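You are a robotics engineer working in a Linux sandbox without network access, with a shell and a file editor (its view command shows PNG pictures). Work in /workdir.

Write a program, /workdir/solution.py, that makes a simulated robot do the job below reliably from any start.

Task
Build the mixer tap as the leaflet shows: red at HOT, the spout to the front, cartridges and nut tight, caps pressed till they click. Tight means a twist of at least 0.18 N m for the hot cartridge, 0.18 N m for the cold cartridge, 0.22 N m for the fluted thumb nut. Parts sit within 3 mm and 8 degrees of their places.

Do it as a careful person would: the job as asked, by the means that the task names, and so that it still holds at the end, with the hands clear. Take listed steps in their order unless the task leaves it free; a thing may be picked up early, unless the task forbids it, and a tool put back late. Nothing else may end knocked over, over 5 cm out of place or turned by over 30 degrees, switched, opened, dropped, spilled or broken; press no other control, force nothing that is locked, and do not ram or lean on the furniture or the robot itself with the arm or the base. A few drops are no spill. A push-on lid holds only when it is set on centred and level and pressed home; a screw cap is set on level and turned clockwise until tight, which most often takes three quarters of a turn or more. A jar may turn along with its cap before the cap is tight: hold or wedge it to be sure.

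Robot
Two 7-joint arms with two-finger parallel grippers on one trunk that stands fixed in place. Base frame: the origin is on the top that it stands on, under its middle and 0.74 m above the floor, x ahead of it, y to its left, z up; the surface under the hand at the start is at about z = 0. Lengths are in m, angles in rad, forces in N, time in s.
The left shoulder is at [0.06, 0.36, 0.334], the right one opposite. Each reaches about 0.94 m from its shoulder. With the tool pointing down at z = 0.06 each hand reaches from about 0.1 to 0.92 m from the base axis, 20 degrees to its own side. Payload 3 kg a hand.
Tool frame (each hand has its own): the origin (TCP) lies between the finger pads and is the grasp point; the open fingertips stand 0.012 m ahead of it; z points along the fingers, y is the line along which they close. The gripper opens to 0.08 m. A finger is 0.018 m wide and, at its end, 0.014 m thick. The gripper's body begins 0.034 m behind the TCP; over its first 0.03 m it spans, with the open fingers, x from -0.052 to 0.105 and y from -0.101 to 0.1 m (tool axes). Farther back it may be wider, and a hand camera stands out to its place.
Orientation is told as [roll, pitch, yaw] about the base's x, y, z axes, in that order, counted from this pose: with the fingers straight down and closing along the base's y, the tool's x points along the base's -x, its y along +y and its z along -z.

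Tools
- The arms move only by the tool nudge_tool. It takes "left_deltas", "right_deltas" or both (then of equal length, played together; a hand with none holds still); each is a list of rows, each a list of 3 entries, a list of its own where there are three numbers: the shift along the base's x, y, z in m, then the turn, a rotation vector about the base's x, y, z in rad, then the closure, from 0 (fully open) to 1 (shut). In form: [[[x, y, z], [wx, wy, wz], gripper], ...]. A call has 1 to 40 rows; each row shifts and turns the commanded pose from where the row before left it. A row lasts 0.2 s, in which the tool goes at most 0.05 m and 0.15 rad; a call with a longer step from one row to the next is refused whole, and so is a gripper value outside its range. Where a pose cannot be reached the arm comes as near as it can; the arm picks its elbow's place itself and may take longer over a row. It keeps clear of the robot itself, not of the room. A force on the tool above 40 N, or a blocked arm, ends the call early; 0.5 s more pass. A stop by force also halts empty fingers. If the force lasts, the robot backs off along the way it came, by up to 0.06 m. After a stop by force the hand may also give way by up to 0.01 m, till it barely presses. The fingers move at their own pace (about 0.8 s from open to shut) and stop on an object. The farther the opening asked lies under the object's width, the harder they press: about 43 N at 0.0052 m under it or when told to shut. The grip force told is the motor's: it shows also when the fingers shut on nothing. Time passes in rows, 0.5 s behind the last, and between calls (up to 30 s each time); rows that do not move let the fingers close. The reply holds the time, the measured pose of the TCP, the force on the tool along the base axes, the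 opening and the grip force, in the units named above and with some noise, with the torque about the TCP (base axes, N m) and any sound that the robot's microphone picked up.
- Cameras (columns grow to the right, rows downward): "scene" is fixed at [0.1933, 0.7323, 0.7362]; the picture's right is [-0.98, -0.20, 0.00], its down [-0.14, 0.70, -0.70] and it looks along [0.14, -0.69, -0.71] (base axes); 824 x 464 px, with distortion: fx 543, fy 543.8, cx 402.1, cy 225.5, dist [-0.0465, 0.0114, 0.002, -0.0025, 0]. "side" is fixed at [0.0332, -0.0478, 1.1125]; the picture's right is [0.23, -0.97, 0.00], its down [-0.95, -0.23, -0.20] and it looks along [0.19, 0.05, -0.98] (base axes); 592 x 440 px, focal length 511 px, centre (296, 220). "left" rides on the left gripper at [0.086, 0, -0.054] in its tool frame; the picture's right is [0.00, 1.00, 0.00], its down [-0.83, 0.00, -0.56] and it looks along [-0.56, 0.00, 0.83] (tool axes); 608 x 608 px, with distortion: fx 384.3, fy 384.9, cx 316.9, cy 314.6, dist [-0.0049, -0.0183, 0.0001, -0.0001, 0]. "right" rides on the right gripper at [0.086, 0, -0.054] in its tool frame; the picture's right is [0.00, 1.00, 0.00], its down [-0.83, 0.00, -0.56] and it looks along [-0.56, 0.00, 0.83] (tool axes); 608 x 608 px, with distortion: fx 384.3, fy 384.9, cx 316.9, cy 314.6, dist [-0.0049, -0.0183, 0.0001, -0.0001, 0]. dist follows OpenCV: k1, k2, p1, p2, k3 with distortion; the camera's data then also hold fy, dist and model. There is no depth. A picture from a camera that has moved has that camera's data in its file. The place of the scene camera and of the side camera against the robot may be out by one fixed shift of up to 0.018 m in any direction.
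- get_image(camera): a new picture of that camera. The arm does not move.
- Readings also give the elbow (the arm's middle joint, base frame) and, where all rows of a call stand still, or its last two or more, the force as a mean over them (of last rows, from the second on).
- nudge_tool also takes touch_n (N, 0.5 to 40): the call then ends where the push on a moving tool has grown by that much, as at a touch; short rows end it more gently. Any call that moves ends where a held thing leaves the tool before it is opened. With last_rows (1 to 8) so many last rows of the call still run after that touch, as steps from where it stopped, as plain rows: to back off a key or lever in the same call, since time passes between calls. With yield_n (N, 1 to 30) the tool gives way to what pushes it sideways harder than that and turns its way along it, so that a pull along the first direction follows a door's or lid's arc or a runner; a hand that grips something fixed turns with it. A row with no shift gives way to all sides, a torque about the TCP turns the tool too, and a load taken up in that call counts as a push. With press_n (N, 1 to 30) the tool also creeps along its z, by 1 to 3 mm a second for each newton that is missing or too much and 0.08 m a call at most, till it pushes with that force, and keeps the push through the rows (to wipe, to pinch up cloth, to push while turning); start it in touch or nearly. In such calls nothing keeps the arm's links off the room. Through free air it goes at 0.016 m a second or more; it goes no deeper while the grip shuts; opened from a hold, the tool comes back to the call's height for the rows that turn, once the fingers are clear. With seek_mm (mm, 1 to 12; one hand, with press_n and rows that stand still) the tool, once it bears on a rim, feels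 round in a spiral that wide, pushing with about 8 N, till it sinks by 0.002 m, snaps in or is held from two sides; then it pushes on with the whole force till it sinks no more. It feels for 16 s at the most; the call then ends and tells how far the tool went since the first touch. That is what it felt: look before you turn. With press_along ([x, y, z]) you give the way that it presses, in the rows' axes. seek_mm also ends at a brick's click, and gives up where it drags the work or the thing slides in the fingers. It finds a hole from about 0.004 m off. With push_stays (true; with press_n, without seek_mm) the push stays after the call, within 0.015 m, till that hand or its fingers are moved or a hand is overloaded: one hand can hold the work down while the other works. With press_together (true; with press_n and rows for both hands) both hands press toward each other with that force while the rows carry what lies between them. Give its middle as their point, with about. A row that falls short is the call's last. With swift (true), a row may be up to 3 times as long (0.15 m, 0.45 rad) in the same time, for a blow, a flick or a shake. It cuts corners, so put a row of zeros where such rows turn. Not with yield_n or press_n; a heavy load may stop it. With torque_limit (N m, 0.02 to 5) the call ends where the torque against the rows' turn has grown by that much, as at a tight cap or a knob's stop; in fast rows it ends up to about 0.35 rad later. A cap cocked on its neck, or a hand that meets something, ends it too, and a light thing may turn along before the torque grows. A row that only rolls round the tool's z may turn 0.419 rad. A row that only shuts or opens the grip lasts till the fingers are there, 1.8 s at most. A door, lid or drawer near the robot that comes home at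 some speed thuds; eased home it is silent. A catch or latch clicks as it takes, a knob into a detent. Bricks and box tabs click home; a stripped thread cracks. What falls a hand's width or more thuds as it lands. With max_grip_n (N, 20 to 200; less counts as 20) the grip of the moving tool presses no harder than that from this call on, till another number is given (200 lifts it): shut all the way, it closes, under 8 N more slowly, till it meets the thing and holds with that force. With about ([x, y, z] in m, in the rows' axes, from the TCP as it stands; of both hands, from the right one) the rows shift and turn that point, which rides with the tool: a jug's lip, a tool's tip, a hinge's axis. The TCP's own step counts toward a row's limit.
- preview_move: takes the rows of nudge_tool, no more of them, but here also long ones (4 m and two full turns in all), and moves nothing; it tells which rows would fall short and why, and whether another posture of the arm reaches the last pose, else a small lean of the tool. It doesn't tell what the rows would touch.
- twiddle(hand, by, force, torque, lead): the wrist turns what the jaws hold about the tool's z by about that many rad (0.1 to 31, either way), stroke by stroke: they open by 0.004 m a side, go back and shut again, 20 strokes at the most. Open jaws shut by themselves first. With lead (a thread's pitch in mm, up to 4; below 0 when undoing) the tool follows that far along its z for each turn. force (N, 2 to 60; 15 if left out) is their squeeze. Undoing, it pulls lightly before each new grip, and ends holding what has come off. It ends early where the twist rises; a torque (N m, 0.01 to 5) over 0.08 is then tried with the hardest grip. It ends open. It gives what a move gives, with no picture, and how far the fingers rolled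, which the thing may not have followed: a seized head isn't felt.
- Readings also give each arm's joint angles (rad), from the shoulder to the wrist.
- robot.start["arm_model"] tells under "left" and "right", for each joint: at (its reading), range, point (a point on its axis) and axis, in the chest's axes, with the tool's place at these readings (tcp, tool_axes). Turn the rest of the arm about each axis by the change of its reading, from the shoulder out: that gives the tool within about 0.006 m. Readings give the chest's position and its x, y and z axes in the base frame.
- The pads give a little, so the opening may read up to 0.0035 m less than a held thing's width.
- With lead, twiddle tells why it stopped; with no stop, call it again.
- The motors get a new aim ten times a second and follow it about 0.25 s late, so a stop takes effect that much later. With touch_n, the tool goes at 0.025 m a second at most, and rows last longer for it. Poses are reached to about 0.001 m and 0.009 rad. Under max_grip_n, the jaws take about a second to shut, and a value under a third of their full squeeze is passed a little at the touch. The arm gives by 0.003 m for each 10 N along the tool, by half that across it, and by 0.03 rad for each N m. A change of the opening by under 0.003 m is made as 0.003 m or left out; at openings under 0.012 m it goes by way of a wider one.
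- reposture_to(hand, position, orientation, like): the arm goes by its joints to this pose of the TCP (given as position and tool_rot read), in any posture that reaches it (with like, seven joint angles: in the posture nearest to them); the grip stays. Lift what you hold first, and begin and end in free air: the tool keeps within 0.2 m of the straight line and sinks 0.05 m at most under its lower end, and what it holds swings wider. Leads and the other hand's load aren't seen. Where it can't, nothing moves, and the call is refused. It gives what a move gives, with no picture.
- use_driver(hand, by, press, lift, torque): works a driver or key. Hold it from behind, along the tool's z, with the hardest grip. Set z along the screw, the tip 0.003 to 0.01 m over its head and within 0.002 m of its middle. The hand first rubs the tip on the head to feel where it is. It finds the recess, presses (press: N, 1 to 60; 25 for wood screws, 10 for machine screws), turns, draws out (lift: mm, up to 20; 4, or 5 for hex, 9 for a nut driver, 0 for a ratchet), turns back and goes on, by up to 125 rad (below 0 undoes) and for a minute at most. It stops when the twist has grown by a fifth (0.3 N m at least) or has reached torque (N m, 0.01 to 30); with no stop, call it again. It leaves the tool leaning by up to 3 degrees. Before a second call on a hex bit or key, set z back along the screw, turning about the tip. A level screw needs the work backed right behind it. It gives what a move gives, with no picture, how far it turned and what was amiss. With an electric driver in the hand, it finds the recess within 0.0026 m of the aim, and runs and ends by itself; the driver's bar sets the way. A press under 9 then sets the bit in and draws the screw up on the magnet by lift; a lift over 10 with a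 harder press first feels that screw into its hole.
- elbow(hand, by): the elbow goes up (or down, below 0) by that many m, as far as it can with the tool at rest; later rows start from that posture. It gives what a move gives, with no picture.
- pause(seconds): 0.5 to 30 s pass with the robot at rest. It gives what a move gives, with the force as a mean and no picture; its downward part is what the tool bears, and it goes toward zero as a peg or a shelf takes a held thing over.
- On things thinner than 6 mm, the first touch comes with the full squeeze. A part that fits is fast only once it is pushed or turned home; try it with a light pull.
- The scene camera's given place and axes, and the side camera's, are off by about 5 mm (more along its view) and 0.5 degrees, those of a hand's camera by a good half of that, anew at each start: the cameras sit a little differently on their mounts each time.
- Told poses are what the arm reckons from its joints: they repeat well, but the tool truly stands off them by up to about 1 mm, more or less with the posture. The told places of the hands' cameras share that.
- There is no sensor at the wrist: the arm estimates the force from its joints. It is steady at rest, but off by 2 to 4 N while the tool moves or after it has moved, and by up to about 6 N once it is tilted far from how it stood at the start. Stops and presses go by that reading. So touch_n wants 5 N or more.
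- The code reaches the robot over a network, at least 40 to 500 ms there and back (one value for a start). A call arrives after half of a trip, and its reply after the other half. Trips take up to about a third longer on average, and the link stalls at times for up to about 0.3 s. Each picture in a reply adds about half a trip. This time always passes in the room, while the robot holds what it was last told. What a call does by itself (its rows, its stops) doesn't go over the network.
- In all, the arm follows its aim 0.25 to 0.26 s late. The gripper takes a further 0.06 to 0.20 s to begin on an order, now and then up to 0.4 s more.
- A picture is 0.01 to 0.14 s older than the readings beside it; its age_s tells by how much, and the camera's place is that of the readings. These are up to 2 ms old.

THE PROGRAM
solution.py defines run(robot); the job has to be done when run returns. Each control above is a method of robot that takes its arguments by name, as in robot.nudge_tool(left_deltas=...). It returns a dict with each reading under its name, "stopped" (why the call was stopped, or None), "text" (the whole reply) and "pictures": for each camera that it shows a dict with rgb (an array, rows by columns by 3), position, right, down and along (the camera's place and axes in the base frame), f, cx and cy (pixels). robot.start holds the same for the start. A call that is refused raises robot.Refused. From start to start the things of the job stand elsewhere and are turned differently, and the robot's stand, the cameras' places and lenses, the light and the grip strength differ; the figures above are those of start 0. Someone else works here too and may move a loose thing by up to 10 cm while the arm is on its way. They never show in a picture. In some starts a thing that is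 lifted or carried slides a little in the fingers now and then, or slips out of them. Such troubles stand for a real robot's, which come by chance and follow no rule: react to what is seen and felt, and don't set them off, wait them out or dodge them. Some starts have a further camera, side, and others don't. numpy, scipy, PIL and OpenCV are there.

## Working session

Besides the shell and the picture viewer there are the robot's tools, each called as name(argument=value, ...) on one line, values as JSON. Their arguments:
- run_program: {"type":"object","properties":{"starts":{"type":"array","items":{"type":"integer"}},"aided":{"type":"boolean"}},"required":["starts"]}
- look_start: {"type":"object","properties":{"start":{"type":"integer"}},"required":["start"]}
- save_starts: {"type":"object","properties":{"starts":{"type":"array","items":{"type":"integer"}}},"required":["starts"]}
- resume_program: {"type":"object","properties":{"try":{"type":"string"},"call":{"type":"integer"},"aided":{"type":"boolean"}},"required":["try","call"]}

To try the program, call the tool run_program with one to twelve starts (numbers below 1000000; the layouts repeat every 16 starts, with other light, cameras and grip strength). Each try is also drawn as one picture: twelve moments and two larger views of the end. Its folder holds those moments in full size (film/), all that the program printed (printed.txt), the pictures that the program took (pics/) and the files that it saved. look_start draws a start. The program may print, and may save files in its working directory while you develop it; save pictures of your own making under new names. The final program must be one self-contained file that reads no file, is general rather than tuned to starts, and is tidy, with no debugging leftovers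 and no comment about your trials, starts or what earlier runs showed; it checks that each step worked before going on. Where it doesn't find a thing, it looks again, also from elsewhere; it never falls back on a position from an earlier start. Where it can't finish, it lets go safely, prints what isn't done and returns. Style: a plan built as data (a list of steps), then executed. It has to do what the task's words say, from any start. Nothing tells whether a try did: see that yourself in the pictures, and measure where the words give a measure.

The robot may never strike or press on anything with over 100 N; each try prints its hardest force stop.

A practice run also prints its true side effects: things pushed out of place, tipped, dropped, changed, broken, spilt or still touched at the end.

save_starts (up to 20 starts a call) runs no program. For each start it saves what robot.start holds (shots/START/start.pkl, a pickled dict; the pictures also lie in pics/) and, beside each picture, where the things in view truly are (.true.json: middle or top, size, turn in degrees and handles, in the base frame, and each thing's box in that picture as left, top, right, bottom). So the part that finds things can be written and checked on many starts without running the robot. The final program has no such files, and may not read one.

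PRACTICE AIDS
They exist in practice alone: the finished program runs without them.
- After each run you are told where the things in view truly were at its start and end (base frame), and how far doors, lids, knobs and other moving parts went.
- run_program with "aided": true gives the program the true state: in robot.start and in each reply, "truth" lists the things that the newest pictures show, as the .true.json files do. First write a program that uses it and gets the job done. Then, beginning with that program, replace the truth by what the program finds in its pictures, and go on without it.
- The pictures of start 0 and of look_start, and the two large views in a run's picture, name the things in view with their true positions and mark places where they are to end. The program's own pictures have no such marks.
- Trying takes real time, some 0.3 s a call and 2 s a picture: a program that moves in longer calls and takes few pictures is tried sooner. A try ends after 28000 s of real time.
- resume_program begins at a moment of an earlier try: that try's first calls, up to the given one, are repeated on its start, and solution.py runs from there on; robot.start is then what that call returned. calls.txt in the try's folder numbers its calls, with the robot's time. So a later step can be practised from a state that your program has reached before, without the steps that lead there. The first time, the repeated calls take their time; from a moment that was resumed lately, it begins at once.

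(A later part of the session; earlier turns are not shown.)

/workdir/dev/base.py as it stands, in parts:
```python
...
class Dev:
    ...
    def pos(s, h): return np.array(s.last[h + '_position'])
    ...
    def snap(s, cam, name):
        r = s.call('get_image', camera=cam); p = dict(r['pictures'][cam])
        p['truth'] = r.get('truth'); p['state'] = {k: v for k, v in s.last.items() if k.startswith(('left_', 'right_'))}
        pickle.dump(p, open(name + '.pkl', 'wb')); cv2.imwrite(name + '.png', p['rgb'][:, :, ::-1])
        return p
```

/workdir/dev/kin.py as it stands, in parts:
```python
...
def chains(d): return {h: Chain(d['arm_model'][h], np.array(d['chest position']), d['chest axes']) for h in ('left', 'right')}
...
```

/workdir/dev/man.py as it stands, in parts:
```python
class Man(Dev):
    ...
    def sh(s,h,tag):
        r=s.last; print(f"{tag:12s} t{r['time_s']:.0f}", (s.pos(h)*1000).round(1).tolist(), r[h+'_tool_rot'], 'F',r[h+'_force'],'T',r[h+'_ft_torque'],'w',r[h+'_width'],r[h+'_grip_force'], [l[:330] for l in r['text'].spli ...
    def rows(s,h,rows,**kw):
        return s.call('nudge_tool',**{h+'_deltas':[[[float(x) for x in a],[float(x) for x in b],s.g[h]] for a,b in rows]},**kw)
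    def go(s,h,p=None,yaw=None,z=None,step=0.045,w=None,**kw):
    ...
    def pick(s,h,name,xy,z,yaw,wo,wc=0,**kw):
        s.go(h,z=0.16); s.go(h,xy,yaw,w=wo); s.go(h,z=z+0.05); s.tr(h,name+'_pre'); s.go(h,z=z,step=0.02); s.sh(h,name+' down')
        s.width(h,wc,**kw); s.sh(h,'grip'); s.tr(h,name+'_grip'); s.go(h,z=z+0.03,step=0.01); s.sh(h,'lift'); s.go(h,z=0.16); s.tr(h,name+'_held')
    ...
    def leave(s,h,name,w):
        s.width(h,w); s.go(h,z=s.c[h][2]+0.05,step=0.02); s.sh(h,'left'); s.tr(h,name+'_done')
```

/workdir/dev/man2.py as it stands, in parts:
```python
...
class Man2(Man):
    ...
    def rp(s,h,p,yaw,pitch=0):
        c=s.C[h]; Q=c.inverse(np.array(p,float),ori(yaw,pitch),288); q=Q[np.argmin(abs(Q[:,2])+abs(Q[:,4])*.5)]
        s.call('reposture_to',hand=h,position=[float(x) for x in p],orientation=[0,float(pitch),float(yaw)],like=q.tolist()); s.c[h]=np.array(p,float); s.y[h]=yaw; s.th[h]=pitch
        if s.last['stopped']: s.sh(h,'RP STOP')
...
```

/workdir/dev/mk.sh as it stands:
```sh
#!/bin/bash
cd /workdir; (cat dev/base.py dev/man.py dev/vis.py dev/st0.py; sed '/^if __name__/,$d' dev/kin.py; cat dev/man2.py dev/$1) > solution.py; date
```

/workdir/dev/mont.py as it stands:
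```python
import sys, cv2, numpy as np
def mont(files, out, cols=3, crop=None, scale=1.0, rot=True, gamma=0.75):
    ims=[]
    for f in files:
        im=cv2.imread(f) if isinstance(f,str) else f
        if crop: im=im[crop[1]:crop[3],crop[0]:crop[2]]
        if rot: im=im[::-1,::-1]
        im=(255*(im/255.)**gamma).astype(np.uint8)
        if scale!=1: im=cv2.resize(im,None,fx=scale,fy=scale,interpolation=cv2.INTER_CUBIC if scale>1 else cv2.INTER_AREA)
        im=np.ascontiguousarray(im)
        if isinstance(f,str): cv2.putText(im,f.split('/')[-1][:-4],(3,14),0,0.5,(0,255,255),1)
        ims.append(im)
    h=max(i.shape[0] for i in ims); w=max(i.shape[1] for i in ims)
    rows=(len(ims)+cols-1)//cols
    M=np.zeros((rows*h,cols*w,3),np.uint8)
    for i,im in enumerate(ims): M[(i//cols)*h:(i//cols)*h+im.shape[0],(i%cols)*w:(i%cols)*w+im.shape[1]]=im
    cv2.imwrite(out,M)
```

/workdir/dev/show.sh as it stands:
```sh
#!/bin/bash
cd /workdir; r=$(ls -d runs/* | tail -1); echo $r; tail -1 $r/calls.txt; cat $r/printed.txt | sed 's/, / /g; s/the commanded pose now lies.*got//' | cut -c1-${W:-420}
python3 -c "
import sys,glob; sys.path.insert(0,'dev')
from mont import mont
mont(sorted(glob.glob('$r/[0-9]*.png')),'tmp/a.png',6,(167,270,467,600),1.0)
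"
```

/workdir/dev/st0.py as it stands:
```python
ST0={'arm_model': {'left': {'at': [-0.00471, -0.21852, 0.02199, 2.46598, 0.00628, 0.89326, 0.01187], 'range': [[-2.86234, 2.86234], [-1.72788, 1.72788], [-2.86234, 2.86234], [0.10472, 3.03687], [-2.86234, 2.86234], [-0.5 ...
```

resume_program(try="015_start0", call=125, aided=true)

```text
start 0: the program ran to its end; ended at 323 s after 41 calls; force stops 0; side effects: none; picture: runs/016_start0/film.png
truly, at the start (base frame, m): wide flange middle [0.416, 0.374, 0.005], turned -162.0 degrees; seal ring middle [0.239, 0.346, 0.027], turned -62.0 degrees; bell shroud middle [0.419, 0.202, 0.022], turned -146.0 degrees; spindle bush middle [0.091, 0.0, 0.006], turned 59.0 degrees; cross handle middle [0.122, 0.138, 0.007], turned 32.0 degrees; slip ring middle [0.289, 0.251, 0.027], turned -62.0 degrees; wide flange middle [0.325, -0.433, 0.005], turned 21.0 degrees; seal ring middle [0.17, -0.241, 0.027], turned -76.0 degrees; bell shroud middle [0.27, -0.125, 0.022], turned -177.0 degrees; spindle bush middle [0.291, -0.217, 0.006], turned -59.0 degrees; cross handle middle [0.456, 0.099, 0.007], turned -169.0 degrees; slip ring middle [0.196, -0.346, 0.027], turned -76.0 degrees; swivel spout middle [0.258, 0.068, 0.023], turned -168.0 degrees; hot cartridge middle [0.264, 0.299, 0.034], turned -62.0 degrees; index cap middle [0.46, 0.308, 0.006], turned -88.0 degrees; cold cartridge middle [0.183, -0.293, 0.034], turned -76.0 degrees
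truly, at the end (base frame, m): wide flange middle [0.37, 0.048, 0.029], turned -162.0 degrees; bell shroud middle [0.369, 0.048, 0.056], turned 180.0 degrees; spindle bush middle [0.091, 0.0, 0.006], turned 59.0 degrees; cross handle middle [0.122, 0.138, 0.007], turned 32.0 degrees; slip ring middle [0.289, 0.251, 0.027], turned -62.0 degrees; wide flange middle [0.325, -0.433, 0.005], turned 21.0 degrees; seal ring middle [0.17, -0.241, 0.027], turned -76.0 degrees; bell shroud middle [0.27, -0.125, 0.022], turned -177.0 degrees; spindle bush middle [0.371, 0.048, 0.083], turned -59.0 degrees; cross handle middle [0.371, 0.047, 0.086], turned -179.0 degrees; slip ring middle [0.196, -0.346, 0.027], turned -76.0 degrees; swivel spout middle [0.258, 0.068, 0.023], turned -168.0 degrees; index cap middle [0.37, 0.048, 0.099], turned -115.0 degrees; cold cartridge middle [0.183, -0.293, 0.034], turned -76.0 degrees; index cap middle [0.389, -0.222, 0.006], turned -121.0 degrees; fluted thumb nut middle [0.204, -0.131, 0.01], turned -104.0 degrees
 truth [('cross handle', [0.371, 0.047, 0.089], -180.0, 5, [0.079, 0.1])]
press28      t284 [370.3, 46.0, 98.0] [0.003, -0.005, -0.784] F [-4.5, 6.9, 27.9] T [-0.12, 0.07, 0.15] w 0.0297 42.9 
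   truth [('cross handle', [0.371, 0.047, 0.089], -180.0, 5, [0.079, 0.099])]
left         t287 [369.5, 47.5, 158.4] [-0.004, 0.0, -0.782] F [0.3, 0.9, -0.7] T [-0.2, 0.12, 0.14] w 0.0396 0.1 
   truth [('cross handle', [0.37, 0.047, 0.089], -180.0, 3, [0.08, 0.098])]
located [461.3 307.7]
cap down     t296 [461.9, 307.5, 14.3] [0.0, 0.004, -0.302] F [-0.3, 0.6, 1.7] T [-0.23, -0.03, 0.06] w 0.0396 0.1 
grip         t297 [461.9, 307.6, 14.4] [0.0, 0.002, -0.302] F [-0.3, 0.7, 1.9] T [-0.23, -0.03, 0.05] w 0.0207 43.0 
   truth [('index cap', [0.46, 0.309, 0.006], -88.0, 0, [0.0, 0.012])]
lift         t299 [461.2, 307.3, 44.3] [0.0, 0.002, -0.302] F [0.5, 0.6, -1.0] T [-0.31, 0.14, -0.14] w 0.0207 42.6 
   truth [('index cap', [0.368, 0.049, 0.111], -115.0, 0, [0.105, 0.117])]
touch        t306 [369.2, 46.3, 111.0] [0.0, -0.003, -0.784] F [-0.8, 1.6, 2.9] T [-0.21, -0.04, 0.08] w 0.0207 42.9 ["stopped in row 8 (left hand): the force on the tool changed by as much as was asked; the commanded pose now lies on the row's line, as far along as the tool got"]
   truth [('index cap', [0.368, 0.048, 0.103], -115.0, 0, [0.097, 0.109])]
press6       t308 [369.1, 46.4, 110.8] [0.0, -0.003, -0.784] F [-1.4, 0.7, 5.6] T [-0.28, 0.0, 0.06] w 0.0207 43.1 
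   truth [('index cap', [0.368, 0.048, 0.102], -115.0, 0, [0.096, 0.108])]
press10      t311 [369.5, 46.6, 110.5] [-0.002, -0.005, -0.784] F [-2.4, 1.2, 11.1] T [-0.28, 0.03, 0.07] w 0.0207 43.0 
   truth [('index cap', [0.369, 0.048, 0.102], -115.0, 0, [0.096, 0.108])]
press15      t314 [369.9, 46.6, 110.1] [0.002, -0.007, -0.784] F [-1.8, 3.0, 15.8] T [-0.26, -0.01, 0.06] w 0.0207 43.0 
   truth [('index cap', [0.369, 0.048, 0.102], -115.0, 1, [0.095, 0.108])]
press20      t316 [370.0, 46.5, 110.0] [0.002, -0.007, -0.784] F [-2.6, 3.7, 18.5] T [-0.23, 0.01, 0.06] w 0.0207 43.1 
   truth [('index cap', [0.369, 0.048, 0.101], -115.0, 1, [0.095, 0.108])]
press28      t319 [370.5, 46.0, 107.0] [0.0, -0.009, -0.784] F [-3.9, 3.2, 26.5] T [-0.16, 0.22, 0.04] w 0.0207 43.1 
   truth [('index cap', [0.37, 0.048, 0.099], -115.0, 0, [0.092, 0.105])]
left         t322 [368.7, 47.6, 157.9] [-0.002, -0.002, -0.783] F [0.9, 0.9, -1.5] T [-0.2, 0.15, -0.04] w 0.0399 0.1 
   truth [('index cap', [0.37, 0.048, 0.099], -115.0, 0, [0.093, 0.105])]
```

```bash
cd /workdir; W=260 bash dev/show.sh | head -16;  python3 -c "
import pickle,glob
for f in sorted(glob.glob('runs/016_start0/*.pkl')):
    p=pickle.load(open(f,'rb'))
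    print(f[-16:],[(t['name'][-6:],t['centre'][2],t['tilt'],t['foot_top_z']) for t in p['truth'] or [] if abs(t['centre'][1]-0.048)<0.01 and 'fla' not in t['name']])
"
```

```text
runs/016_start0
166 322.5 s get_image
press6       t273 [369.6 46.8 102.5] [-0.002 0.004 -0.785] F [-0.3 1.7 5.8] T [-0.14 0.14 -0.04] w 0.0297 43.3 
   truth [('cross handle' [0.37 0.047 0.094] 180.0 5 [0.083 0.104])]
press10      t276 [369.9 46.7 100.9] [-0.002 -0.003 -0.785] F [1.3 1.9 9.0] T [-0.23 0.17 0.07] w 0.0297 42.9 
   truth [('cross handle' [0.37 0.047 0.092] 180.0 5 [0.081 0.102])]
press15      t278 [370.1 46.6 100.7] [0.0 -0.003 -0.785] F [0.0 3.7 14.6] T [-0.2 0.18 0.08] w 0.0297 42.9 
   truth [('cross handle' [0.37 0.047 0.092] 180.0 5 [0.081 0.102])]
press20      t281 [370.3 46.0 98.4] [0.002 -0.007 -0.782] F [-1.4 4.6 19.0] T [-0.23 0.03 0.15] w 0.0297 42.7 
   truth [('cross handle' [0.371 0.047 0.089] -180.0 5 [0.079 0.1])]
press28      t284 [370.3 46.0 98.0] [0.003 -0.005 -0.784] F [-4.5 6.9 27.9] T [-0.12 0.07 0.15] w 0.0297 42.9 
   truth [('cross handle' [0.371 0.047 0.089] -180.0 5 [0.079 0.099])]
left         t287 [369.5 47.5 158.4] [-0.004 0.0 -0.782] F [0.3 0.9 -0.7] T [-0.2 0.12 0.14] w 0.0396 0.1 
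   truth [('cross handle' [0.37 0.047 0.089] -180.0 3 [0.08 0.098])]
located [461.3 307.7]
cap down     t296 [461.9 307.5 14.3] [0.0 0.004 -0.302] F [-0.3 0.6 1.7] T [-0.23 -0.03 0.06] w 0.0396 0.1 
0/01handle_p.pkl [('shroud', 0.056, 0, [0.034, 0.077]), ('e bush', 0.083, 0, [0.077, 0.09]), ('handle', 0.094, 5, [0.083, 0.104]), ('tridge', 0.069, 0, [0.041, 0.098])]
0/02handle_p.pkl [('shroud', 0.056, 0, [0.034, 0.077]), ('e bush', 0.083, 0, [0.077, 0.09]), ('handle', 0.092, 5, [0.081, 0.102]), ('tridge', 0.069, 0, [0.041, 0.098])]
0/03handle_p.pkl [('shroud', 0.056, 0, [0.034, 0.077]), ('e bush', 0.083, 0, [0.077, 0.09]), ('handle', 0.092, 5, [0.081, 0.102]), ('tridge', 0.069, 0, [0.041, 0.098])]
0/04handle_p.pkl [('shroud', 0.055, 0, [0.034, 0.077]), ('e bush', 0.083, 1, [0.077, 0.09]), ('handle', 0.089, 5, [0.079, 0.1]), ('tridge', 0.069, 0, [0.041, 0.098])]
0/05handle_p.pkl [('shroud', 0.055, 0, [0.034, 0.077]), ('e bush', 0.083, 1, [0.077, 0.09]), ('handle', 0.089, 5, [0.079, 0.099]), ('tridge', 0.069, 0, [0.041, 0.098])]
6handle_done.pkl [('shroud', 0.056, 0, [0.034, 0.077]), ('e bush', 0.083, 0, [0.077, 0.09]), ('handle', 0.089, 3, [0.08, 0.098]), ('tridge', 0.069, 0, [0.041, 0.098])]
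t0/07cap_pre.pkl [('shroud', 0.056, 0, [0.034, 0.077]), ('e bush', 0.083, 0, [0.077, 0.09]), ('handle', 0.089, 3, [0.08, 0.098])]
0/08cap_grip.pkl [('shroud', 0.056, 0, [0.034, 0.077]), ('e bush', 0.083, 0, [0.077, 0.09]), ('handle', 0.089, 3, [0.08, 0.098])]
/09cap_hover.pkl [('shroud', 0.056, 0, [0.034, 0.077]), ('e bush', 0.083, 0, [0.077, 0.09]), ('handle', 0.089, 3, [0.08, 0.098]), ('tridge', 0.069, 0, [0.041, 0.098]), ('ex cap', 0.111, 0, [0.105, 0.117])]
rt0/10cap_in.pkl [('shroud', 0.056, 0, [0.034, 0.077]), ('e bush', 0.084, 1, [0.077, 0.09]), ('handle', 0.089, 2, [0.081, 0.098]), ('ex cap', 0.103, 0, [0.097, 0.109])]
art0/11cap_p.pkl [('shroud', 0.056, 0, [0.034, 0.077]), ('e bush', 0.084, 3, [0.077, 0.09]), ('handle', 0.089, 1, [0.082, 0.097]), ('ex cap', 0.102, 0, [0.096, 0.108])]
art0/12cap_p.pkl [('shroud', 0.056, 0, [0.034, 0.077]), ('e bush', 0.083, 2, [0.077, 0.09]), ('handle', 0.089, 0, [0.082, 0.096]), ('ex cap', 0.102, 0, [0.096, 0.108])]
art0/13cap_p.pkl [('shroud', 0.056, 0, [0.034, 0.077]), ('e bush', 0.083, 0, [0.077, 0.09]), ('handle', 0.089, 1, [0.081, 0.096]), ('ex cap', 0.102, 1, [0.095, 0.108])]
art0/14cap_p.pkl [('shroud', 0.056, 0, [0.034, 0.077]), ('e bush', 0.083, 0, [0.077, 0.09]), ('handle', 0.088, 1, [0.081, 0.096]), ('ex cap', 0.101, 1, [0.095, 0.108])]
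art0/15cap_p.pkl [('shroud', 0.056, 0, [0.034, 0.077]), ('e bush', 0.083, 0, [0.077, 0.09]), ('handle', 0.086, 0, [0.078, 0.093]), ('ex cap', 0.099, 0, [0.092, 0.105])]
0/16cap_done.pkl [('shroud', 0.056, 0, [0.034, 0.077]), ('e bush', 0.083, 0, [0.077, 0.09]), ('handle', 0.086, 0, [0.078, 0.093]), ('ex cap', 0.099, 0, [0.093, 0.105])]
```

View /workdir/tmp/a.png

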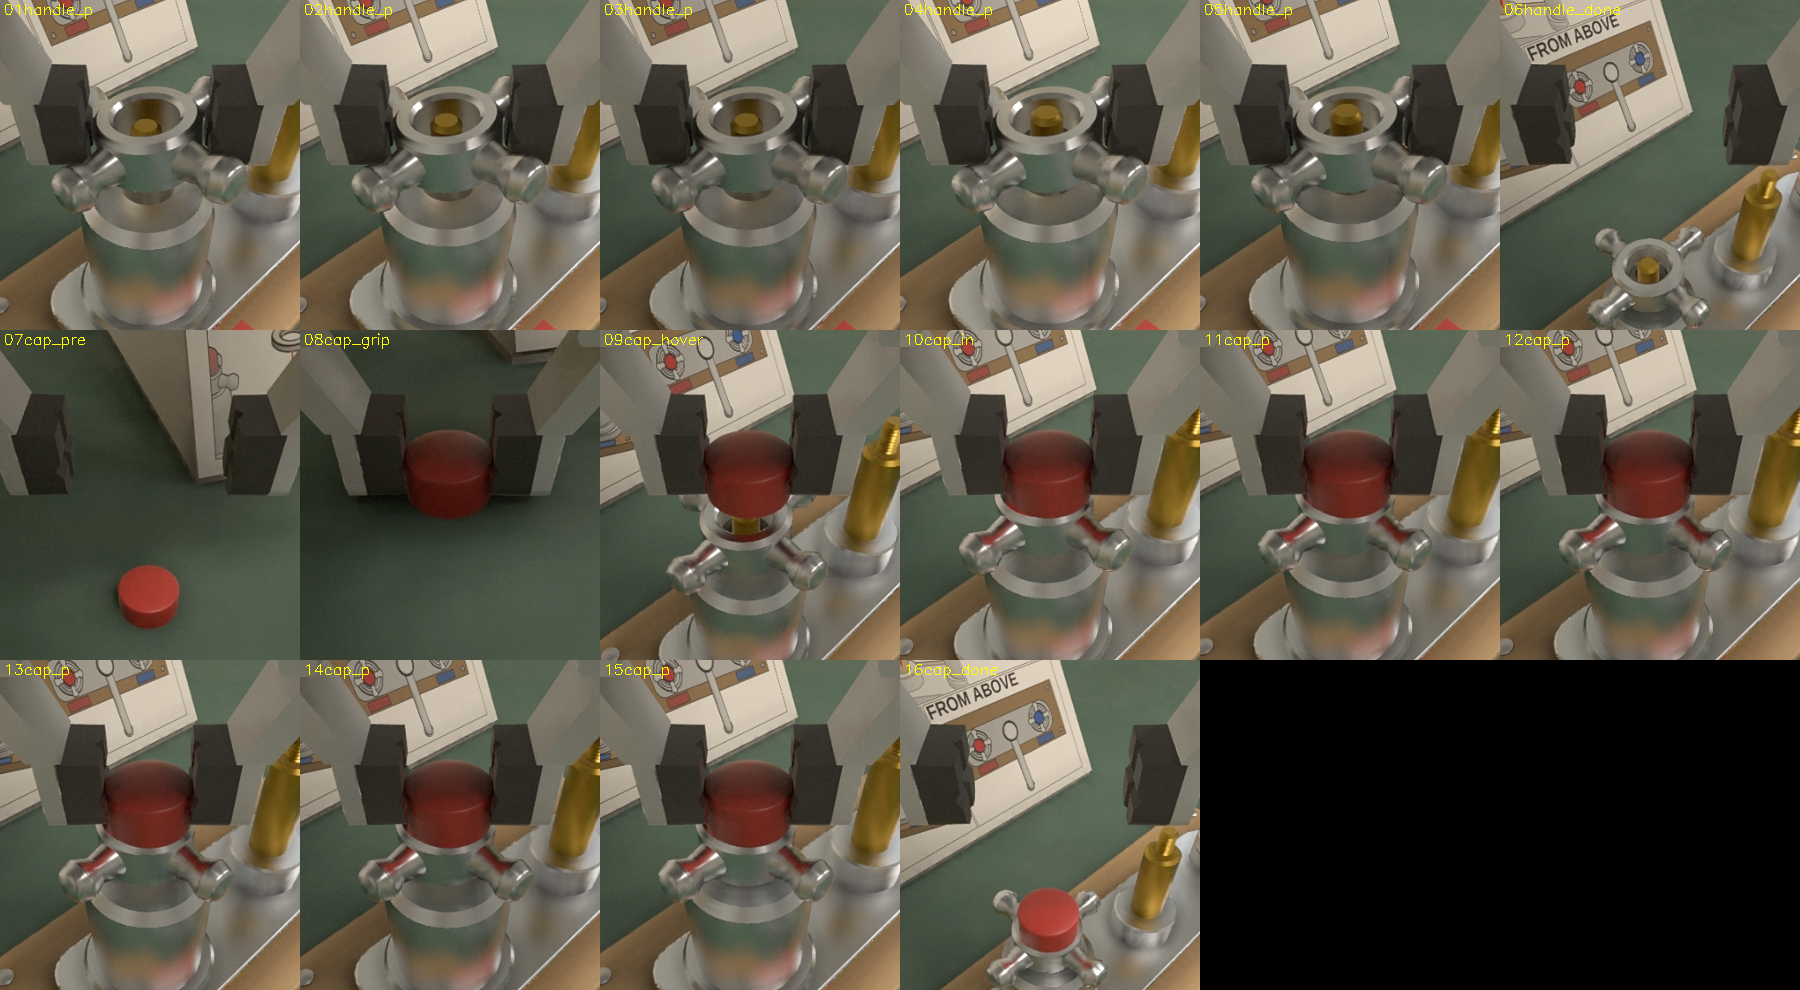

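```bash
cd /workdir; cat > dev/e8.py <<'EOF'
def run(robot):
    d = Man2(robot,chains(ST0)); h='left'; H=np.array([0.36899,0.0474]); d.g[h]=1
    def tt():
        p=d.snap(h,'x'); return [(t['name'][-5:],t['centre'],t['yaw'],t['tilt']) for t in p['truth'] if abs(t['centre'][1]-0.048)<0.01 and t['name'][-4:] in ('bush','ndle')]
    print(d.pos(h),tt())
    d.go(h,z=0.106,step=0.004)
    for i in range(20):
        d.rows(h,[((0,0,-0.001),(0,0,0))]+[((0,0,0),(0,0,0))]*2); r=d.last; print(i,(d.pos(h)*1000).round(1),r[h+'_force'],tt(),[l for l in r['text'].split('\n') if 'sound' in l or 'stop' in l])
    d.c[h]=d.pos(h); d.leave(h,'handle',0.04)
EOF
bash dev/mk.sh e8.py
```

```text
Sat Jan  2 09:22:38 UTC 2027
```

resume_program(try="015_start0", call=124, aided=true)

```text
start 0: the program ran to its end; ended at 305 s after 45 calls; force stops 0; side effects: none; picture: runs/017_start0/film.png
truly, at the start (base frame, m): wide flange middle [0.416, 0.374, 0.005], turned -162.0 degrees; seal ring middle [0.239, 0.346, 0.027], turned -62.0 degrees; bell shroud middle [0.419, 0.202, 0.022], turned -146.0 degrees; spindle bush middle [0.091, 0.0, 0.006], turned 59.0 degrees; cross handle middle [0.122, 0.138, 0.007], turned 32.0 degrees; slip ring middle [0.289, 0.251, 0.027], turned -62.0 degrees; wide flange middle [0.325, -0.433, 0.005], turned 21.0 degrees; seal ring middle [0.17, -0.241, 0.027], turned -76.0 degrees; bell shroud middle [0.27, -0.125, 0.022], turned -177.0 degrees; spindle bush middle [0.291, -0.217, 0.006], turned -59.0 degrees; cross handle middle [0.456, 0.099, 0.007], turned -169.0 degrees; slip ring middle [0.196, -0.346, 0.027], turned -76.0 degrees; swivel spout middle [0.258, 0.068, 0.023], turned -168.0 degrees; hot cartridge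 middle [0.264, 0.299, 0.034], turned -62.0 degrees; index cap middle [0.46, 0.308, 0.006], turned -88.0 degrees; cold cartridge middle [0.183, -0.293, 0.034], turned -76.0 degrees
truly, at the end (base frame, m): wide flange middle [0.37, 0.048, 0.029], turned -162.0 degrees; bell shroud middle [0.369, 0.048, 0.056], turned 180.0 degrees; spindle bush middle [0.091, 0.0, 0.006], turned 59.0 degrees; cross handle middle [0.122, 0.138, 0.007], turned 32.0 degrees; slip ring middle [0.289, 0.251, 0.027], turned -62.0 degrees; wide flange middle [0.325, -0.433, 0.005], turned 21.0 degrees; seal ring middle [0.17, -0.241, 0.027], turned -76.0 degrees; bell shroud middle [0.27, -0.125, 0.022], turned -177.0 degrees; spindle bush middle [0.37, 0.048, 0.083], turned -60.0 degrees; cross handle middle [0.37, 0.047, 0.087], turned -180.0 degrees; slip ring middle [0.196, -0.346, 0.027], turned -76.0 degrees; swivel spout middle [0.258, 0.068, 0.023], turned -168.0 degrees; hot cartridge middle [0.37, 0.048, 0.069], turned -108.0 degrees; index cap middle [0.46, 0.308, 0.006], turned -88.0 degrees; cold cartridge middle [0.183, -0.293, 0.034], turned -76.0 degrees; index cap middle [0.389, -0.222, 0.006], turned -121.0 degrees
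 0.048, 0.083], -60.0, 0), ('andle', [0.369, 0.048, 0.096], -180.0, 0)] []
3 [369.3  47.3 103.2] [0.2, 1.5, 0.3] [(' bush', [0.37, 0.048, 0.083], -60.0, 0), ('andle', [0.369, 0.048, 0.096], -180.0, 0)] []
4 [369.   47.5 101.3] [0.3, 2.4, 0.8] [(' bush', [0.37, 0.048, 0.083], -60.0, 0), ('andle', [0.369, 0.048, 0.094], -180.0, 0)] []
5 [369.   47.5 101.3] [-0.3, 2.8, 3.8] [(' bush', [0.37, 0.047, 0.083], -60.0, 0), ('andle', [0.369, 0.048, 0.094], -180.0, 0)] []
6 [369.1  47.4 101.3] [-1.2, 3.8, 6.6] [(' bush', [0.37, 0.047, 0.083], -60.0, 0), ('andle', [0.369, 0.048, 0.094], -180.0, 0)] []
7 [369.4  47.1 100.9] [-0.7, 3.6, 7.6] [(' bush', [0.37, 0.047, 0.083], -60.0, 0), ('andle', [0.37, 0.048, 0.094], -180.0, 0)] []
8 [370.1  46.9 100. ] [-0.7, 3.5, 8.8] [(' bush', [0.37, 0.047, 0.083], -60.0, 0), ('andle', [0.37, 0.047, 0.093], -180.0, 0)] []
9 [370.2  46.9 100. ] [-0.5, 3.5, 8.8] [(' bush', [0.37, 0.047, 0.083], -60.0, 0), ('andle', [0.37, 0.047, 0.093], -180.0, 0)] []
10 [370.1  47.  100. ] [0.7, 3.0, 11.1] [(' bush', [0.37, 0.047, 0.083], -60.0, 0), ('andle', [0.37, 0.048, 0.093], -180.0, 0)] []
11 [370.1  47.   99.9] [0.2, 3.6, 13.4] [(' bush', [0.37, 0.047, 0.083], -60.0, 0), ('andle', [0.37, 0.047, 0.092], -180.0, 0)] []
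12 [370.1  46.9  99.8] [-0.2, 4.2, 15.7] [(' bush', [0.37, 0.047, 0.083], -60.0, 0), ('andle', [0.37, 0.047, 0.092], -180.0, 0)] []
13 [370.2  46.5  98.6] [0.2, 4.1, 15.5] [(' bush', [0.37, 0.047, 0.083], -60.0, 0), ('andle', [0.37, 0.047, 0.091], -180.0, 0)] []
14 [370.2  46.4  97.8] [-0.3, 3.7, 16.7] [(' bush', [0.37, 0.047, 0.083], -60.0, 0), ('andle', [0.37, 0.047, 0.09], -180.0, 0)] []
15 [370.3  46.2  97.4] [-0.8, 3.7, 17.5] [(' bush', [0.37, 0.047, 0.083], -60.0, 0), ('andle', [0.371, 0.047, 0.09], -180.0, 0)] []
16 [370.5  45.9  96.3] [-1.7, 3.0, 18.2] [(' bush', [0.37, 0.047, 0.083], -60.0, 0), ('andle', [0.371, 0.047, 0.089], -180.0, 0)] []
17 [370.5  46.1  95.5] [-2.3, 1.1, 18.6] [(' bush', [0.37, 0.047, 0.083], -60.0, 0), ('andle', [0.371, 0.047, 0.088], -180.0, 1)] []
18 [370.5  46.1  95.4] [-2.5, 1.6, 20.6] [(' bush', [0.37, 0.047, 0.083], -60.0, 0), ('andle', [0.371, 0.047, 0.088], -180.0, 1)] []
19 [370.5  46.1  94.4] [-2.6, 1.4, 20.9] [(' bush', [0.37, 0.047, 0.083], -60.0, 0), ('andle', [0.371, 0.047, 0.087], -180.0, 0)] []
left         t305 [368.7, 47.7, 151.4] [0.0, -0.006, -0.782] F [0.1, 0.5, -0.9] T [-0.02, -0.01, 0.15] w 0.0399 0.0 
   truth [('cross handle', [0.37, 0.047, 0.087], -180.0, 0, [0.08, 0.094])]
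```

```bash
cd /workdir; tail -5 runs/017_start0/calls.txt; cat > dev/e8.py <<'EOF'
def run(robot):
    d = Man2(robot,chains(ST0)); h='left'; H=np.array([0.36899,0.0474]); d.g[h]=1
    def tt():
        p=d.snap(h,'x'); return [(t['name'][-5:],t['centre'][2],t['tilt']) for t in p['truth'] if abs(t['centre'][1]-0.048)<0.01 and t['name'][-4:] in (' cap','ndle')]
    def steps(n):
      for i in range(n):
        d.rows(h,[((0,0,-0.001),(0,0,0))]+[((0,0,0),(0,0,0))]*2); r=d.last; print(i,(d.pos(h)*1000).round(1),r[h+'_force'],tt(),[l for l in r['text'].split('\n') if 'sound' in l or 'stop' in l])
        if r[h+'_force'][2]>33: break
    steps(12)
    d.c[h]=d.pos(h); d.c[h][:2]=H; d.c[h][2]-=0.01; d.leave(h,'handle',0.04); d.c[h]=d.pos(h)
    d.pick(h,'cap',[0.46,0.308],0.0138,-0.3,0.04)
    d.rp(h,[*H,0.16],-np.pi/4); d.go(h,z=0.113,step=0.02)
    steps(24)
    d.leave(h,'cap',0.04)
EOF
bash dev/mk.sh e8.py
```

```text
165 301.7 s nudge_tool
166 301.9 s get_image
167 303.5 s nudge_tool
168 305.1 s nudge_tool
169 305.2 s get_image
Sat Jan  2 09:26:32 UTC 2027
```

resume_program(try="017_start0", call=166, aided=true)

```text
start 0: the program ran to its end; ended at 368 s after 70 calls; force stops 0; side effects: none; picture: runs/018_start0/film.png
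truly, at the start (base frame, m): wide flange middle [0.416, 0.374, 0.005], turned -162.0 degrees; seal ring middle [0.239, 0.346, 0.027], turned -62.0 degrees; bell shroud middle [0.419, 0.202, 0.022], turned -146.0 degrees; spindle bush middle [0.091, 0.0, 0.006], turned 59.0 degrees; cross handle middle [0.122, 0.138, 0.007], turned 32.0 degrees; slip ring middle [0.289, 0.251, 0.027], turned -62.0 degrees; wide flange middle [0.325, -0.433, 0.005], turned 21.0 degrees; seal ring middle [0.17, -0.241, 0.027], turned -76.0 degrees; bell shroud middle [0.27, -0.125, 0.022], turned -177.0 degrees; spindle bush middle [0.291, -0.217, 0.006], turned -59.0 degrees; cross handle middle [0.456, 0.099, 0.007], turned -169.0 degrees; slip ring middle [0.196, -0.346, 0.027], turned -76.0 degrees; swivel spout middle [0.258, 0.068, 0.023], turned -168.0 degrees; hot cartridge middle [0.264, 0.299, 0.034], turned -62.0 degrees; index cap middle [0.46, 0.308, 0.006], turned -88.0 degrees; cold cartridge middle [0.183, -0.293, 0.034], turned -76.0 degrees
truly, at the end (base frame, m): wide flange middle [0.37, 0.048, 0.029], turned -162.0 degrees; bell shroud middle [0.369, 0.048, 0.056], turned 180.0 degrees; spindle bush middle [0.091, 0.0, 0.006], turned 59.0 degrees; cross handle middle [0.122, 0.138, 0.007], turned 32.0 degrees; slip ring middle [0.289, 0.251, 0.027], turned -62.0 degrees; wide flange middle [0.325, -0.433, 0.005], turned 21.0 degrees; seal ring middle [0.17, -0.241, 0.027], turned -76.0 degrees; bell shroud middle [0.27, -0.125, 0.022], turned -177.0 degrees; cross handle middle [0.37, 0.048, 0.085], turned -179.0 degrees; slip ring middle [0.196, -0.346, 0.027], turned -76.0 degrees; swivel spout middle [0.258, 0.068, 0.023], turned -168.0 degrees; index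 cap middle [0.37, 0.048, 0.098], turned -117.0 degrees; cold cartridge middle [0.183, -0.293, 0.034], turned -76.0 degrees; index cap middle [0.389, -0.222, 0.006], turned -121.0 degrees; fluted thumb nut middle [0.204, -0.131, 0.01], turned -104.0 degrees; leaflet middle [0.615, 0.055, 0.133], turned -90.0 degrees
] [0.0, 0.002, -0.782] F [1.1, -0.1, -2.4] T [-0.02, 0.16, -0.04] w 0.0405 0.1 
   truth [('cross handle', [0.37, 0.047, 0.085], -180.0, 4, [0.075, 0.095])]
located [461.1 307.8]
cap down     t324 [461.2, 307.7, 14.1] [-0.002, 0.002, -0.299] F [1.2, 0.3, 1.3] T [-0.18, 0.23, 0.04] w 0.0405 0.1 
grip         t326 [461.2, 307.7, 14.1] [-0.002, 0.002, -0.299] F [1.3, 0.4, 1.4] T [-0.19, 0.23, 0.04] w 0.0207 43.1 
   truth [('index cap', [0.46, 0.309, 0.006], -88.0, 0, [0.0, 0.012])]
lift         t327 [461.1, 308.0, 44.1] [-0.002, 0.002, -0.299] F [-0.3, 0.8, -2.0] T [-0.19, 0.13, 0.16] w 0.0207 43.1 
0 [369.1  47.5 112.2] [0.8, 0.7, 1.2] [('andle', 0.085, 4), ('x cap', 0.104, 0)] []
1 [369.   47.4 111.1] [1.0, 0.8, 1.4] [('andle', 0.085, 4), ('x cap', 0.103, 0)] []
2 [369.2  47.4 110.1] [1.4, 0.4, 1.6] [('andle', 0.085, 4), ('x cap', 0.102, 1)] []
3 [369.5  47.3 109.7] [2.6, 0.0, 3.5] [('andle', 0.085, 4), ('x cap', 0.102, 1)] []
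4 [369.6  47.3 109.6] [1.7, 0.3, 4.7] [('andle', 0.085, 4), ('x cap', 0.102, 1)] []
5 [369.9  47.1 107.6] [3.9, -0.3, 2.0] [('andle', 0.085, 4), ('x cap', 0.1, 1)] []
6 [369.6  47.  106.7] [5.5, 0.9, 2.8] [('andle', 0.085, 4), ('x cap', 0.099, 1)] []
7 [369.6  47.1 106.6] [5.3, -0.2, 6.3] [('andle', 0.085, 3), ('x cap', 0.099, 1)] []
8 [369.6  47.2 106.5] [5.4, -0.1, 6.3] [('andle', 0.085, 3), ('x cap', 0.099, 1)] []
9 [369.7  47.  106.5] [4.6, 0.8, 9.4] [('andle', 0.085, 2), ('x cap', 0.099, 1)] []
10 [369.7  47.  106.4] [3.9, 1.0, 11.8] [('andle', 0.085, 2), ('x cap', 0.099, 1)] []
11 [369.8  46.9 106.4] [3.2, 1.7, 14.5] [('andle', 0.085, 1), ('x cap', 0.099, 1)] []
12 [369.8  46.8 106.3] [2.5, 2.3, 17.3] [('andle', 0.085, 1), ('x cap', 0.099, 1)] []
13 [369.9  46.6 106.3] [1.8, 3.0, 20.1] [('andle', 0.085, 1), ('x cap', 0.098, 1)] []
14 [370.1  46.5 106.2] [1.1, 3.9, 22.8] [('andle', 0.085, 1), ('x cap', 0.098, 0)] []
15 [370.4  46.2 106.4] [0.7, 4.4, 24.7] [('andle', 0.085, 1), ('x cap', 0.098, 0)] []
16 [370.3  46.8 105.3] [-0.4, 6.9, 26.7] [('andle', 0.085, 0), ('x cap', 0.098, 0)] []
17 [370.4  46.7 105.3] [-1.2, 5.3, 29.0] [('andle', 0.085, 0), ('x cap', 0.098, 0)] []
18 [370.4  46.7 105.3] [-2.1, 6.5, 31.9] [('andle', 0.085, 0), ('x cap', 0.098, 0)] []
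19 [370.4  46.7 105.1] [-3.1, 6.8, 33.4] [('andle', 0.085, 1), ('x cap', 0.098, 1)] []
left         t368 [368.6, 47.6, 143.0] [0.0, -0.002, -0.785] F [0.5, 0.9, -1.3] T [-0.21, 0.1, -0.02] w 0.0396 0.1 
   truth [('index cap', [0.37, 0.048, 0.098], -117.0, 0, [0.092, 0.104])]
```

```bash
cd /workdir; head -12 runs/018_start0/printed.txt | cut -c1-220; grep -il "click\|sound" runs/01*/printed.txt; python3 -c "
import sys,glob; sys.path.insert(0,'dev')
from mont import mont
import pickle
fs=sorted(glob.glob('runs/018_start0/pics/*.png')); print(len(fs),fs[:3])
mont(fs[-30::3],'tmp/a.png',5,(207,300,427,540),1.6)
print(pickle.load(open(sorted(glob.glob('runs/018_start0/0*.pkl'))[-1],'rb'))['truth'][-3:])
"
```

```text
0 [370.1  46.4  96.3] [-2.9, 6.4, 26.9] [('andle', 0.087, 5)] []
1 [370.3  46.4  95.8] [-4.2, 7.1, 29.9] [('andle', 0.087, 5)] []
2 [370.3  46.4  95.2] [-4.3, 7.1, 30.0] [('andle', 0.086, 5)] []
3 [370.4  46.1  94.8] [-4.3, 7.1, 30.6] [('andle', 0.086, 5)] []
4 [370.4  46.2  93.8] [-4.9, 7.4, 32.8] [('andle', 0.085, 5)] []
5 [370.4  46.1  93.6] [-5.3, 7.9, 33.8] [('andle', 0.085, 4)] []
left         t315 [369.5, 47.2, 156.6] [0.0, 0.002, -0.782] F [1.1, -0.1, -2.4] T [-0.02, 0.16, -0.04] w 0.0405 0.1 
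   truth [('cross handle', [0.37, 0.047, 0.085], -180.0, 4, [0.075, 0.095])]
located [461.1 307.8]
cap down     t324 [461.2, 307.7, 14.1] [-0.002, 0.002, -0.299] F [1.2, 0.3, 1.3] T [-0.18, 0.23, 0.04] w 0.0405 0.1 
grip         t326 [461.2, 307.7, 14.1] [-0.002, 0.002, -0.299] F [1.3, 0.4, 1.4] T [-0.19, 0.23, 0.04] w 0.0207 43.1 
   truth [('index cap', [0.46, 0.309, 0.006], -88.0, 0, [0.0, 0.012])]
31 ['runs/018_start0/pics/203_left.png', 'runs/018_start0/pics/205_left.png', 'runs/018_start0/pics/207_left.png']
[{'name': 'cold cartridge', 'centre': [0.183, -0.293, 0.034], 'size': [0.029, 0.025, 0.056], 'yaw': -76.0, 'tilt': 0, 'foot_top_z': [0.006, 0.063]}, {'name': 'index cap', 'centre': [0.389, -0.222, 0.006], 'size': [0.022, 0.022, 0.012], 'yaw': -121.0, 'tilt': 0, 'foot_top_z': [0.0, 0.012]}, {'name': 'fluted thumb nut', 'centre': [0.204, -0.131, 0.01], 'size': [0.034, 0.034, 0.02], 'yaw': -104.0, 'tilt': 0, 'foot_top_z': [0.0, 0.021]}]
```

View /workdir/tmp/a.png

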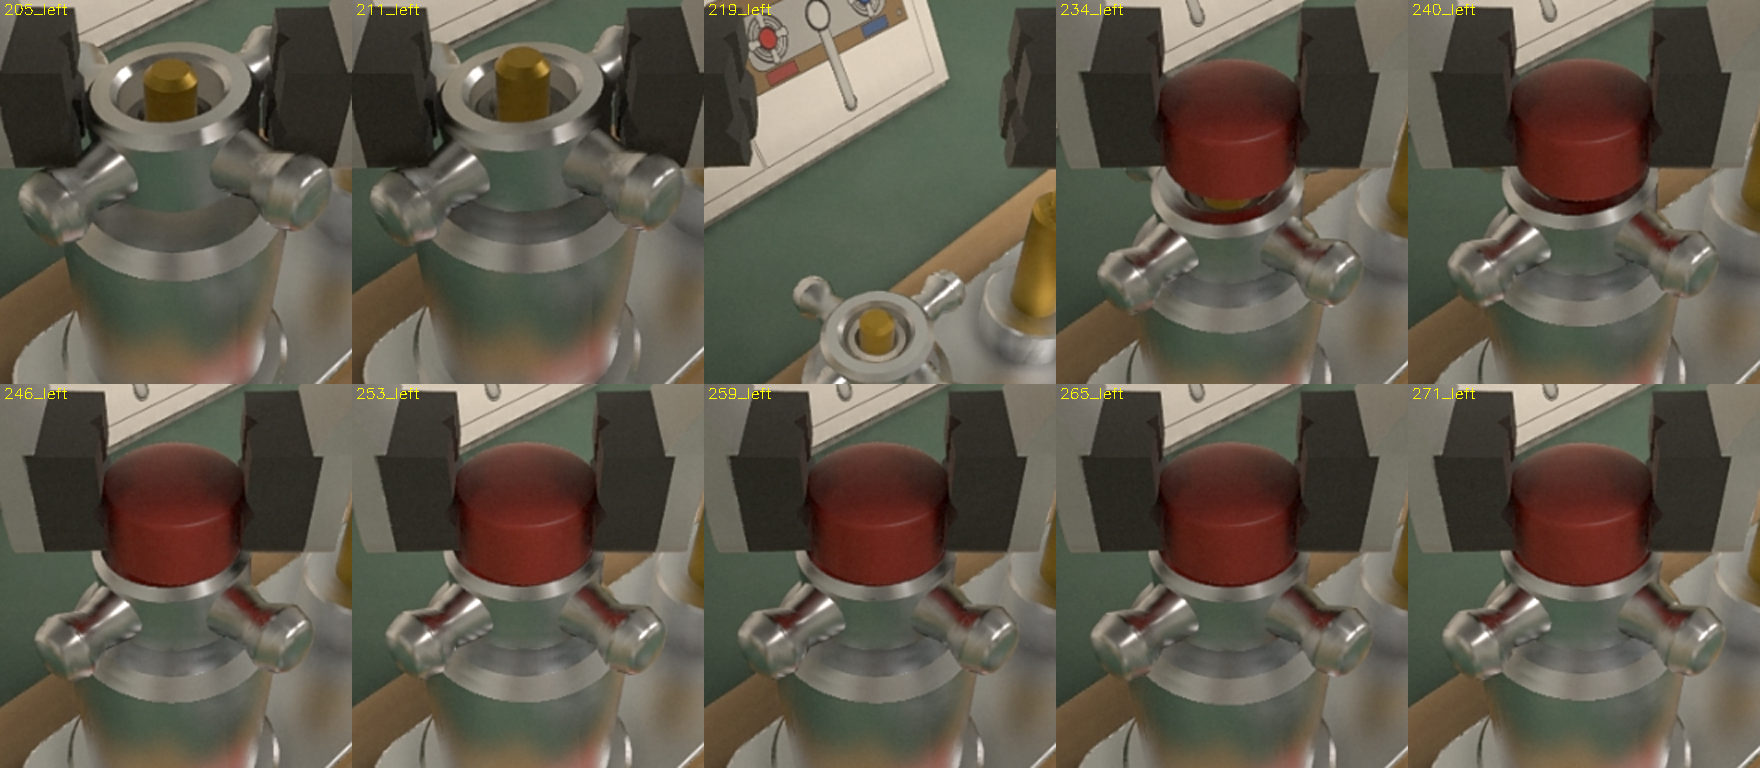

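```bash
cd /workdir; awk '$2>326 && $2<336' runs/018_start0/calls.txt; cat > dev/e8.py <<'EOF'
def run(robot):
    d = Man2(robot,chains(ST0)); h='left'; H=np.array([0.36899,0.0474]); d.g[h]=1
    def tt():
        p=d.snap(h,'x'); return [(t['name'][-5:],t['centre'][2],t['tilt']) for t in p['truth'] if abs(t['centre'][1]-0.048)<0.01 and t['name'][-4:] in (' cap','ndle')]
    def steps(n,m=36):
      for i in range(n):
        d.rows(h,[((0,0,-0.0015),(0,0,0))]+[((0,0,0),(0,0,0))]*2); r=d.last; print(i,(d.pos(h)*1000).round(1),r[h+'_force'],tt() if i%3==0 else '',[l for l in r['text'].split('\n') if not l.startswith(('left_','right_','chest','time'))])
        if r[h+'_force'][2]>m: break
    steps(24); print(d.last['text']); print(list(d.last))
    d.rows(h,[((0,0,0.003),(0,0,0))]*4); d.sh(h,'back'); print(tt())
    d.rows(h,[((0,0,0.002),(0,0,0))]*2); d.sh(h,'pull'); print(tt())
    d.rows(h,[((0,0,0.002),(0,0,0))]*2); d.sh(h,'pull'); print(tt())
    d.rows(h,[((0,0,0.002),(0,0,0))]*2); d.sh(h,'pull'); print(tt())
EOF
bash dev/mk.sh e8.py
```

```text
190 327.1 s nudge_tool
191 328.4 s nudge_tool
192 330.7 s reposture_to
193 332.8 s nudge_tool
194 334.1 s nudge_tool
195 334.3 s get_image
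196 335.7 s nudge_tool
197 335.9 s get_image
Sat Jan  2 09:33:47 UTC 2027
```

resume_program(try="018_start0", call=193, aided=true)

```text
start 0: the program ran to its end; ended at 373 s after 40 calls; force stops 2, the hardest at 46 N; side effects: mx button0 is still touched; picture: runs/019_start0/film.png
truly, at the start (base frame, m): wide flange middle [0.416, 0.374, 0.005], turned -162.0 degrees; seal ring middle [0.239, 0.346, 0.027], turned -62.0 degrees; bell shroud middle [0.419, 0.202, 0.022], turned -146.0 degrees; spindle bush middle [0.091, 0.0, 0.006], turned 59.0 degrees; cross handle middle [0.122, 0.138, 0.007], turned 32.0 degrees; slip ring middle [0.289, 0.251, 0.027], turned -62.0 degrees; wide flange middle [0.325, -0.433, 0.005], turned 21.0 degrees; seal ring middle [0.17, -0.241, 0.027], turned -76.0 degrees; bell shroud middle [0.27, -0.125, 0.022], turned -177.0 degrees; spindle bush middle [0.291, -0.217, 0.006], turned -59.0 degrees; cross handle middle [0.456, 0.099, 0.007], turned -169.0 degrees; slip ring middle [0.196, -0.346, 0.027], turned -76.0 degrees; swivel spout middle [0.258, 0.068, 0.023], turned -168.0 degrees; hot cartridge middle [0.264, 0.299, 0.034], turned -62.0 degrees; index cap middle [0.46, 0.308, 0.006], turned -88.0 degrees; cold cartridge middle [0.183, -0.293, 0.034], turned -76.0 degrees
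truly, at the end (base frame, m): wide flange middle [0.37, 0.048, 0.029], turned -162.0 degrees; bell shroud middle [0.37, 0.048, 0.056], turned 180.0 degrees; spindle bush middle [0.091, 0.0, 0.006], turned 59.0 degrees; cross handle middle [0.122, 0.138, 0.007], turned 32.0 degrees; slip ring middle [0.289, 0.251, 0.027], turned -62.0 degrees; wide flange middle [0.325, -0.433, 0.005], turned 21.0 degrees; seal ring middle [0.17, -0.241, 0.027], turned -76.0 degrees; bell shroud middle [0.27, -0.125, 0.022], turned -177.0 degrees; spindle bush middle [0.37, 0.049, 0.083], turned -59.0 degrees; cross handle middle [0.37, 0.048, 0.084], turned -179.0 degrees; slip ring middle [0.196, -0.346, 0.027], turned -76.0 degrees; swivel spout middle [0.258, 0.068, 0.023], turned -168.0 degrees; hot cartridge middle [0.37, 0.048, 0.069], turned -108.0 degrees; index cap middle [0.37, 0.048, 0.121], turned -119.0 degrees; cold cartridge middle [0.183, -0.293, 0.034], turned -76.0 degrees; index cap middle [0.389, -0.222, 0.006], turned -121.0 degrees
 on the tool passed its limit at 43 N (the readings are from after the stop); the commanded pose is now the measured one']
time_s: 366.5
left_position: [0.3704, 0.0469, 0.1054]
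left_tool_rot: [-0.002, -0.005, -0.784]
left_force: [1.1, 1.8, 1.9]
left_mean force: [-9.64, 11.74, 37.37]
left_ft_torque: [-0.29, 0.13, 0.19]
left_width: 0.0207
left_grip_force: 43.4
left_joint angles: [0.517, 0.152, 0.255, 2.599, -0.098, 0.391, 0.075]
left_elbow: [0.1599, 0.2789, 0.634]
right_position: [0.4006, -0.5498, 0.3496]
right_tool_rot: [0.0, -0.002, -0.499]
right_force: [-0.5, 1.8, -0.8]
right_mean force: [-0.83, 1.86, -0.77]
right_ft_torque: [-0.16, -0.16, 0.13]
right_width: 0.0801
right_grip_force: 0.1
right_joint angles: [-0.524, -0.501, 0.014, 2.525, 0.007, 1.115, -0.016]
right_elbow: [-0.0082, -0.319, 0.651]
left joints allow a turn about the tool's z of: [4.363, -2.094]
chest position: [0.0001, -0.0001, 0.3339]
chest axes: [[1.0, 0.0, 0.0], [0.0, 1.0, 0.0], [0.0, 0.0, 1.0]]
stops so far: 2, the hardest at 46 N
stopped in row 3 (left hand): the force on the tool passed its limit at 43 N (the readings are from after the stop); the commanded pose is now the measured one
['stopped', 'text', 'time_s', 'left_position', 'left_tool_rot', 'left_force', 'left_mean force', 'left_ft_torque', 'left_width', 'left_grip_force', 'left_joint angles', 'left_elbow', 'right_position', 'right_tool_rot', 'right_force', 'right_mean force', 'right_ft_torque', 'right_width', 'right_grip_force', 'right_joint angles', 'right_elbow', "left joints allow a turn about the tool's z of", 'chest position', 'chest axes', 'stops so far', 'stopped in row 3 (left hand)', 'truth', 'pictures']
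back         t368 [370.6, 46.6, 117.2] [-0.002, -0.005, -0.784] F [0.5, 1.7, -1.1] T [-0.24, 0.08, -0.12] w 0.0204 42.5 ['heard: pop', 'stops so far: 2, the hardest at 46 N']
[('andle', 0.084, 0), ('x cap', 0.109, 0)]
pull         t369 [370.6, 46.8, 121.0] [-0.002, -0.005, -0.784] F [-0.2, 1.4, -0.9] T [-0.4, 0.05, -0.04] w 0.0204 42.8 ['stops so far: 2, the hardest at 46 N']
[('andle', 0.084, 0), ('x cap', 0.113, 0)]
pull         t371 [370.3, 46.9, 125.0] [-0.002, -0.005, -0.784] F [-0.2, 0.5, -1.4] T [-0.22, 0.0, -0.04] w 0.0204 42.9 ['stops so far: 2, the hardest at 46 N']
[('andle', 0.084, 0), ('x cap', 0.117, 0)]
pull         t372 [370.6, 46.5, 129.5] [-0.002, -0.005, -0.784] F [0.6, 1.8, -1.4] T [-0.23, -0.1, 0.02] w 0.0204 43.3 ['stops so far: 2, the hardest at 46 N']
[('andle', 0.084, 0), ('x cap', 0.121, 0)]
```

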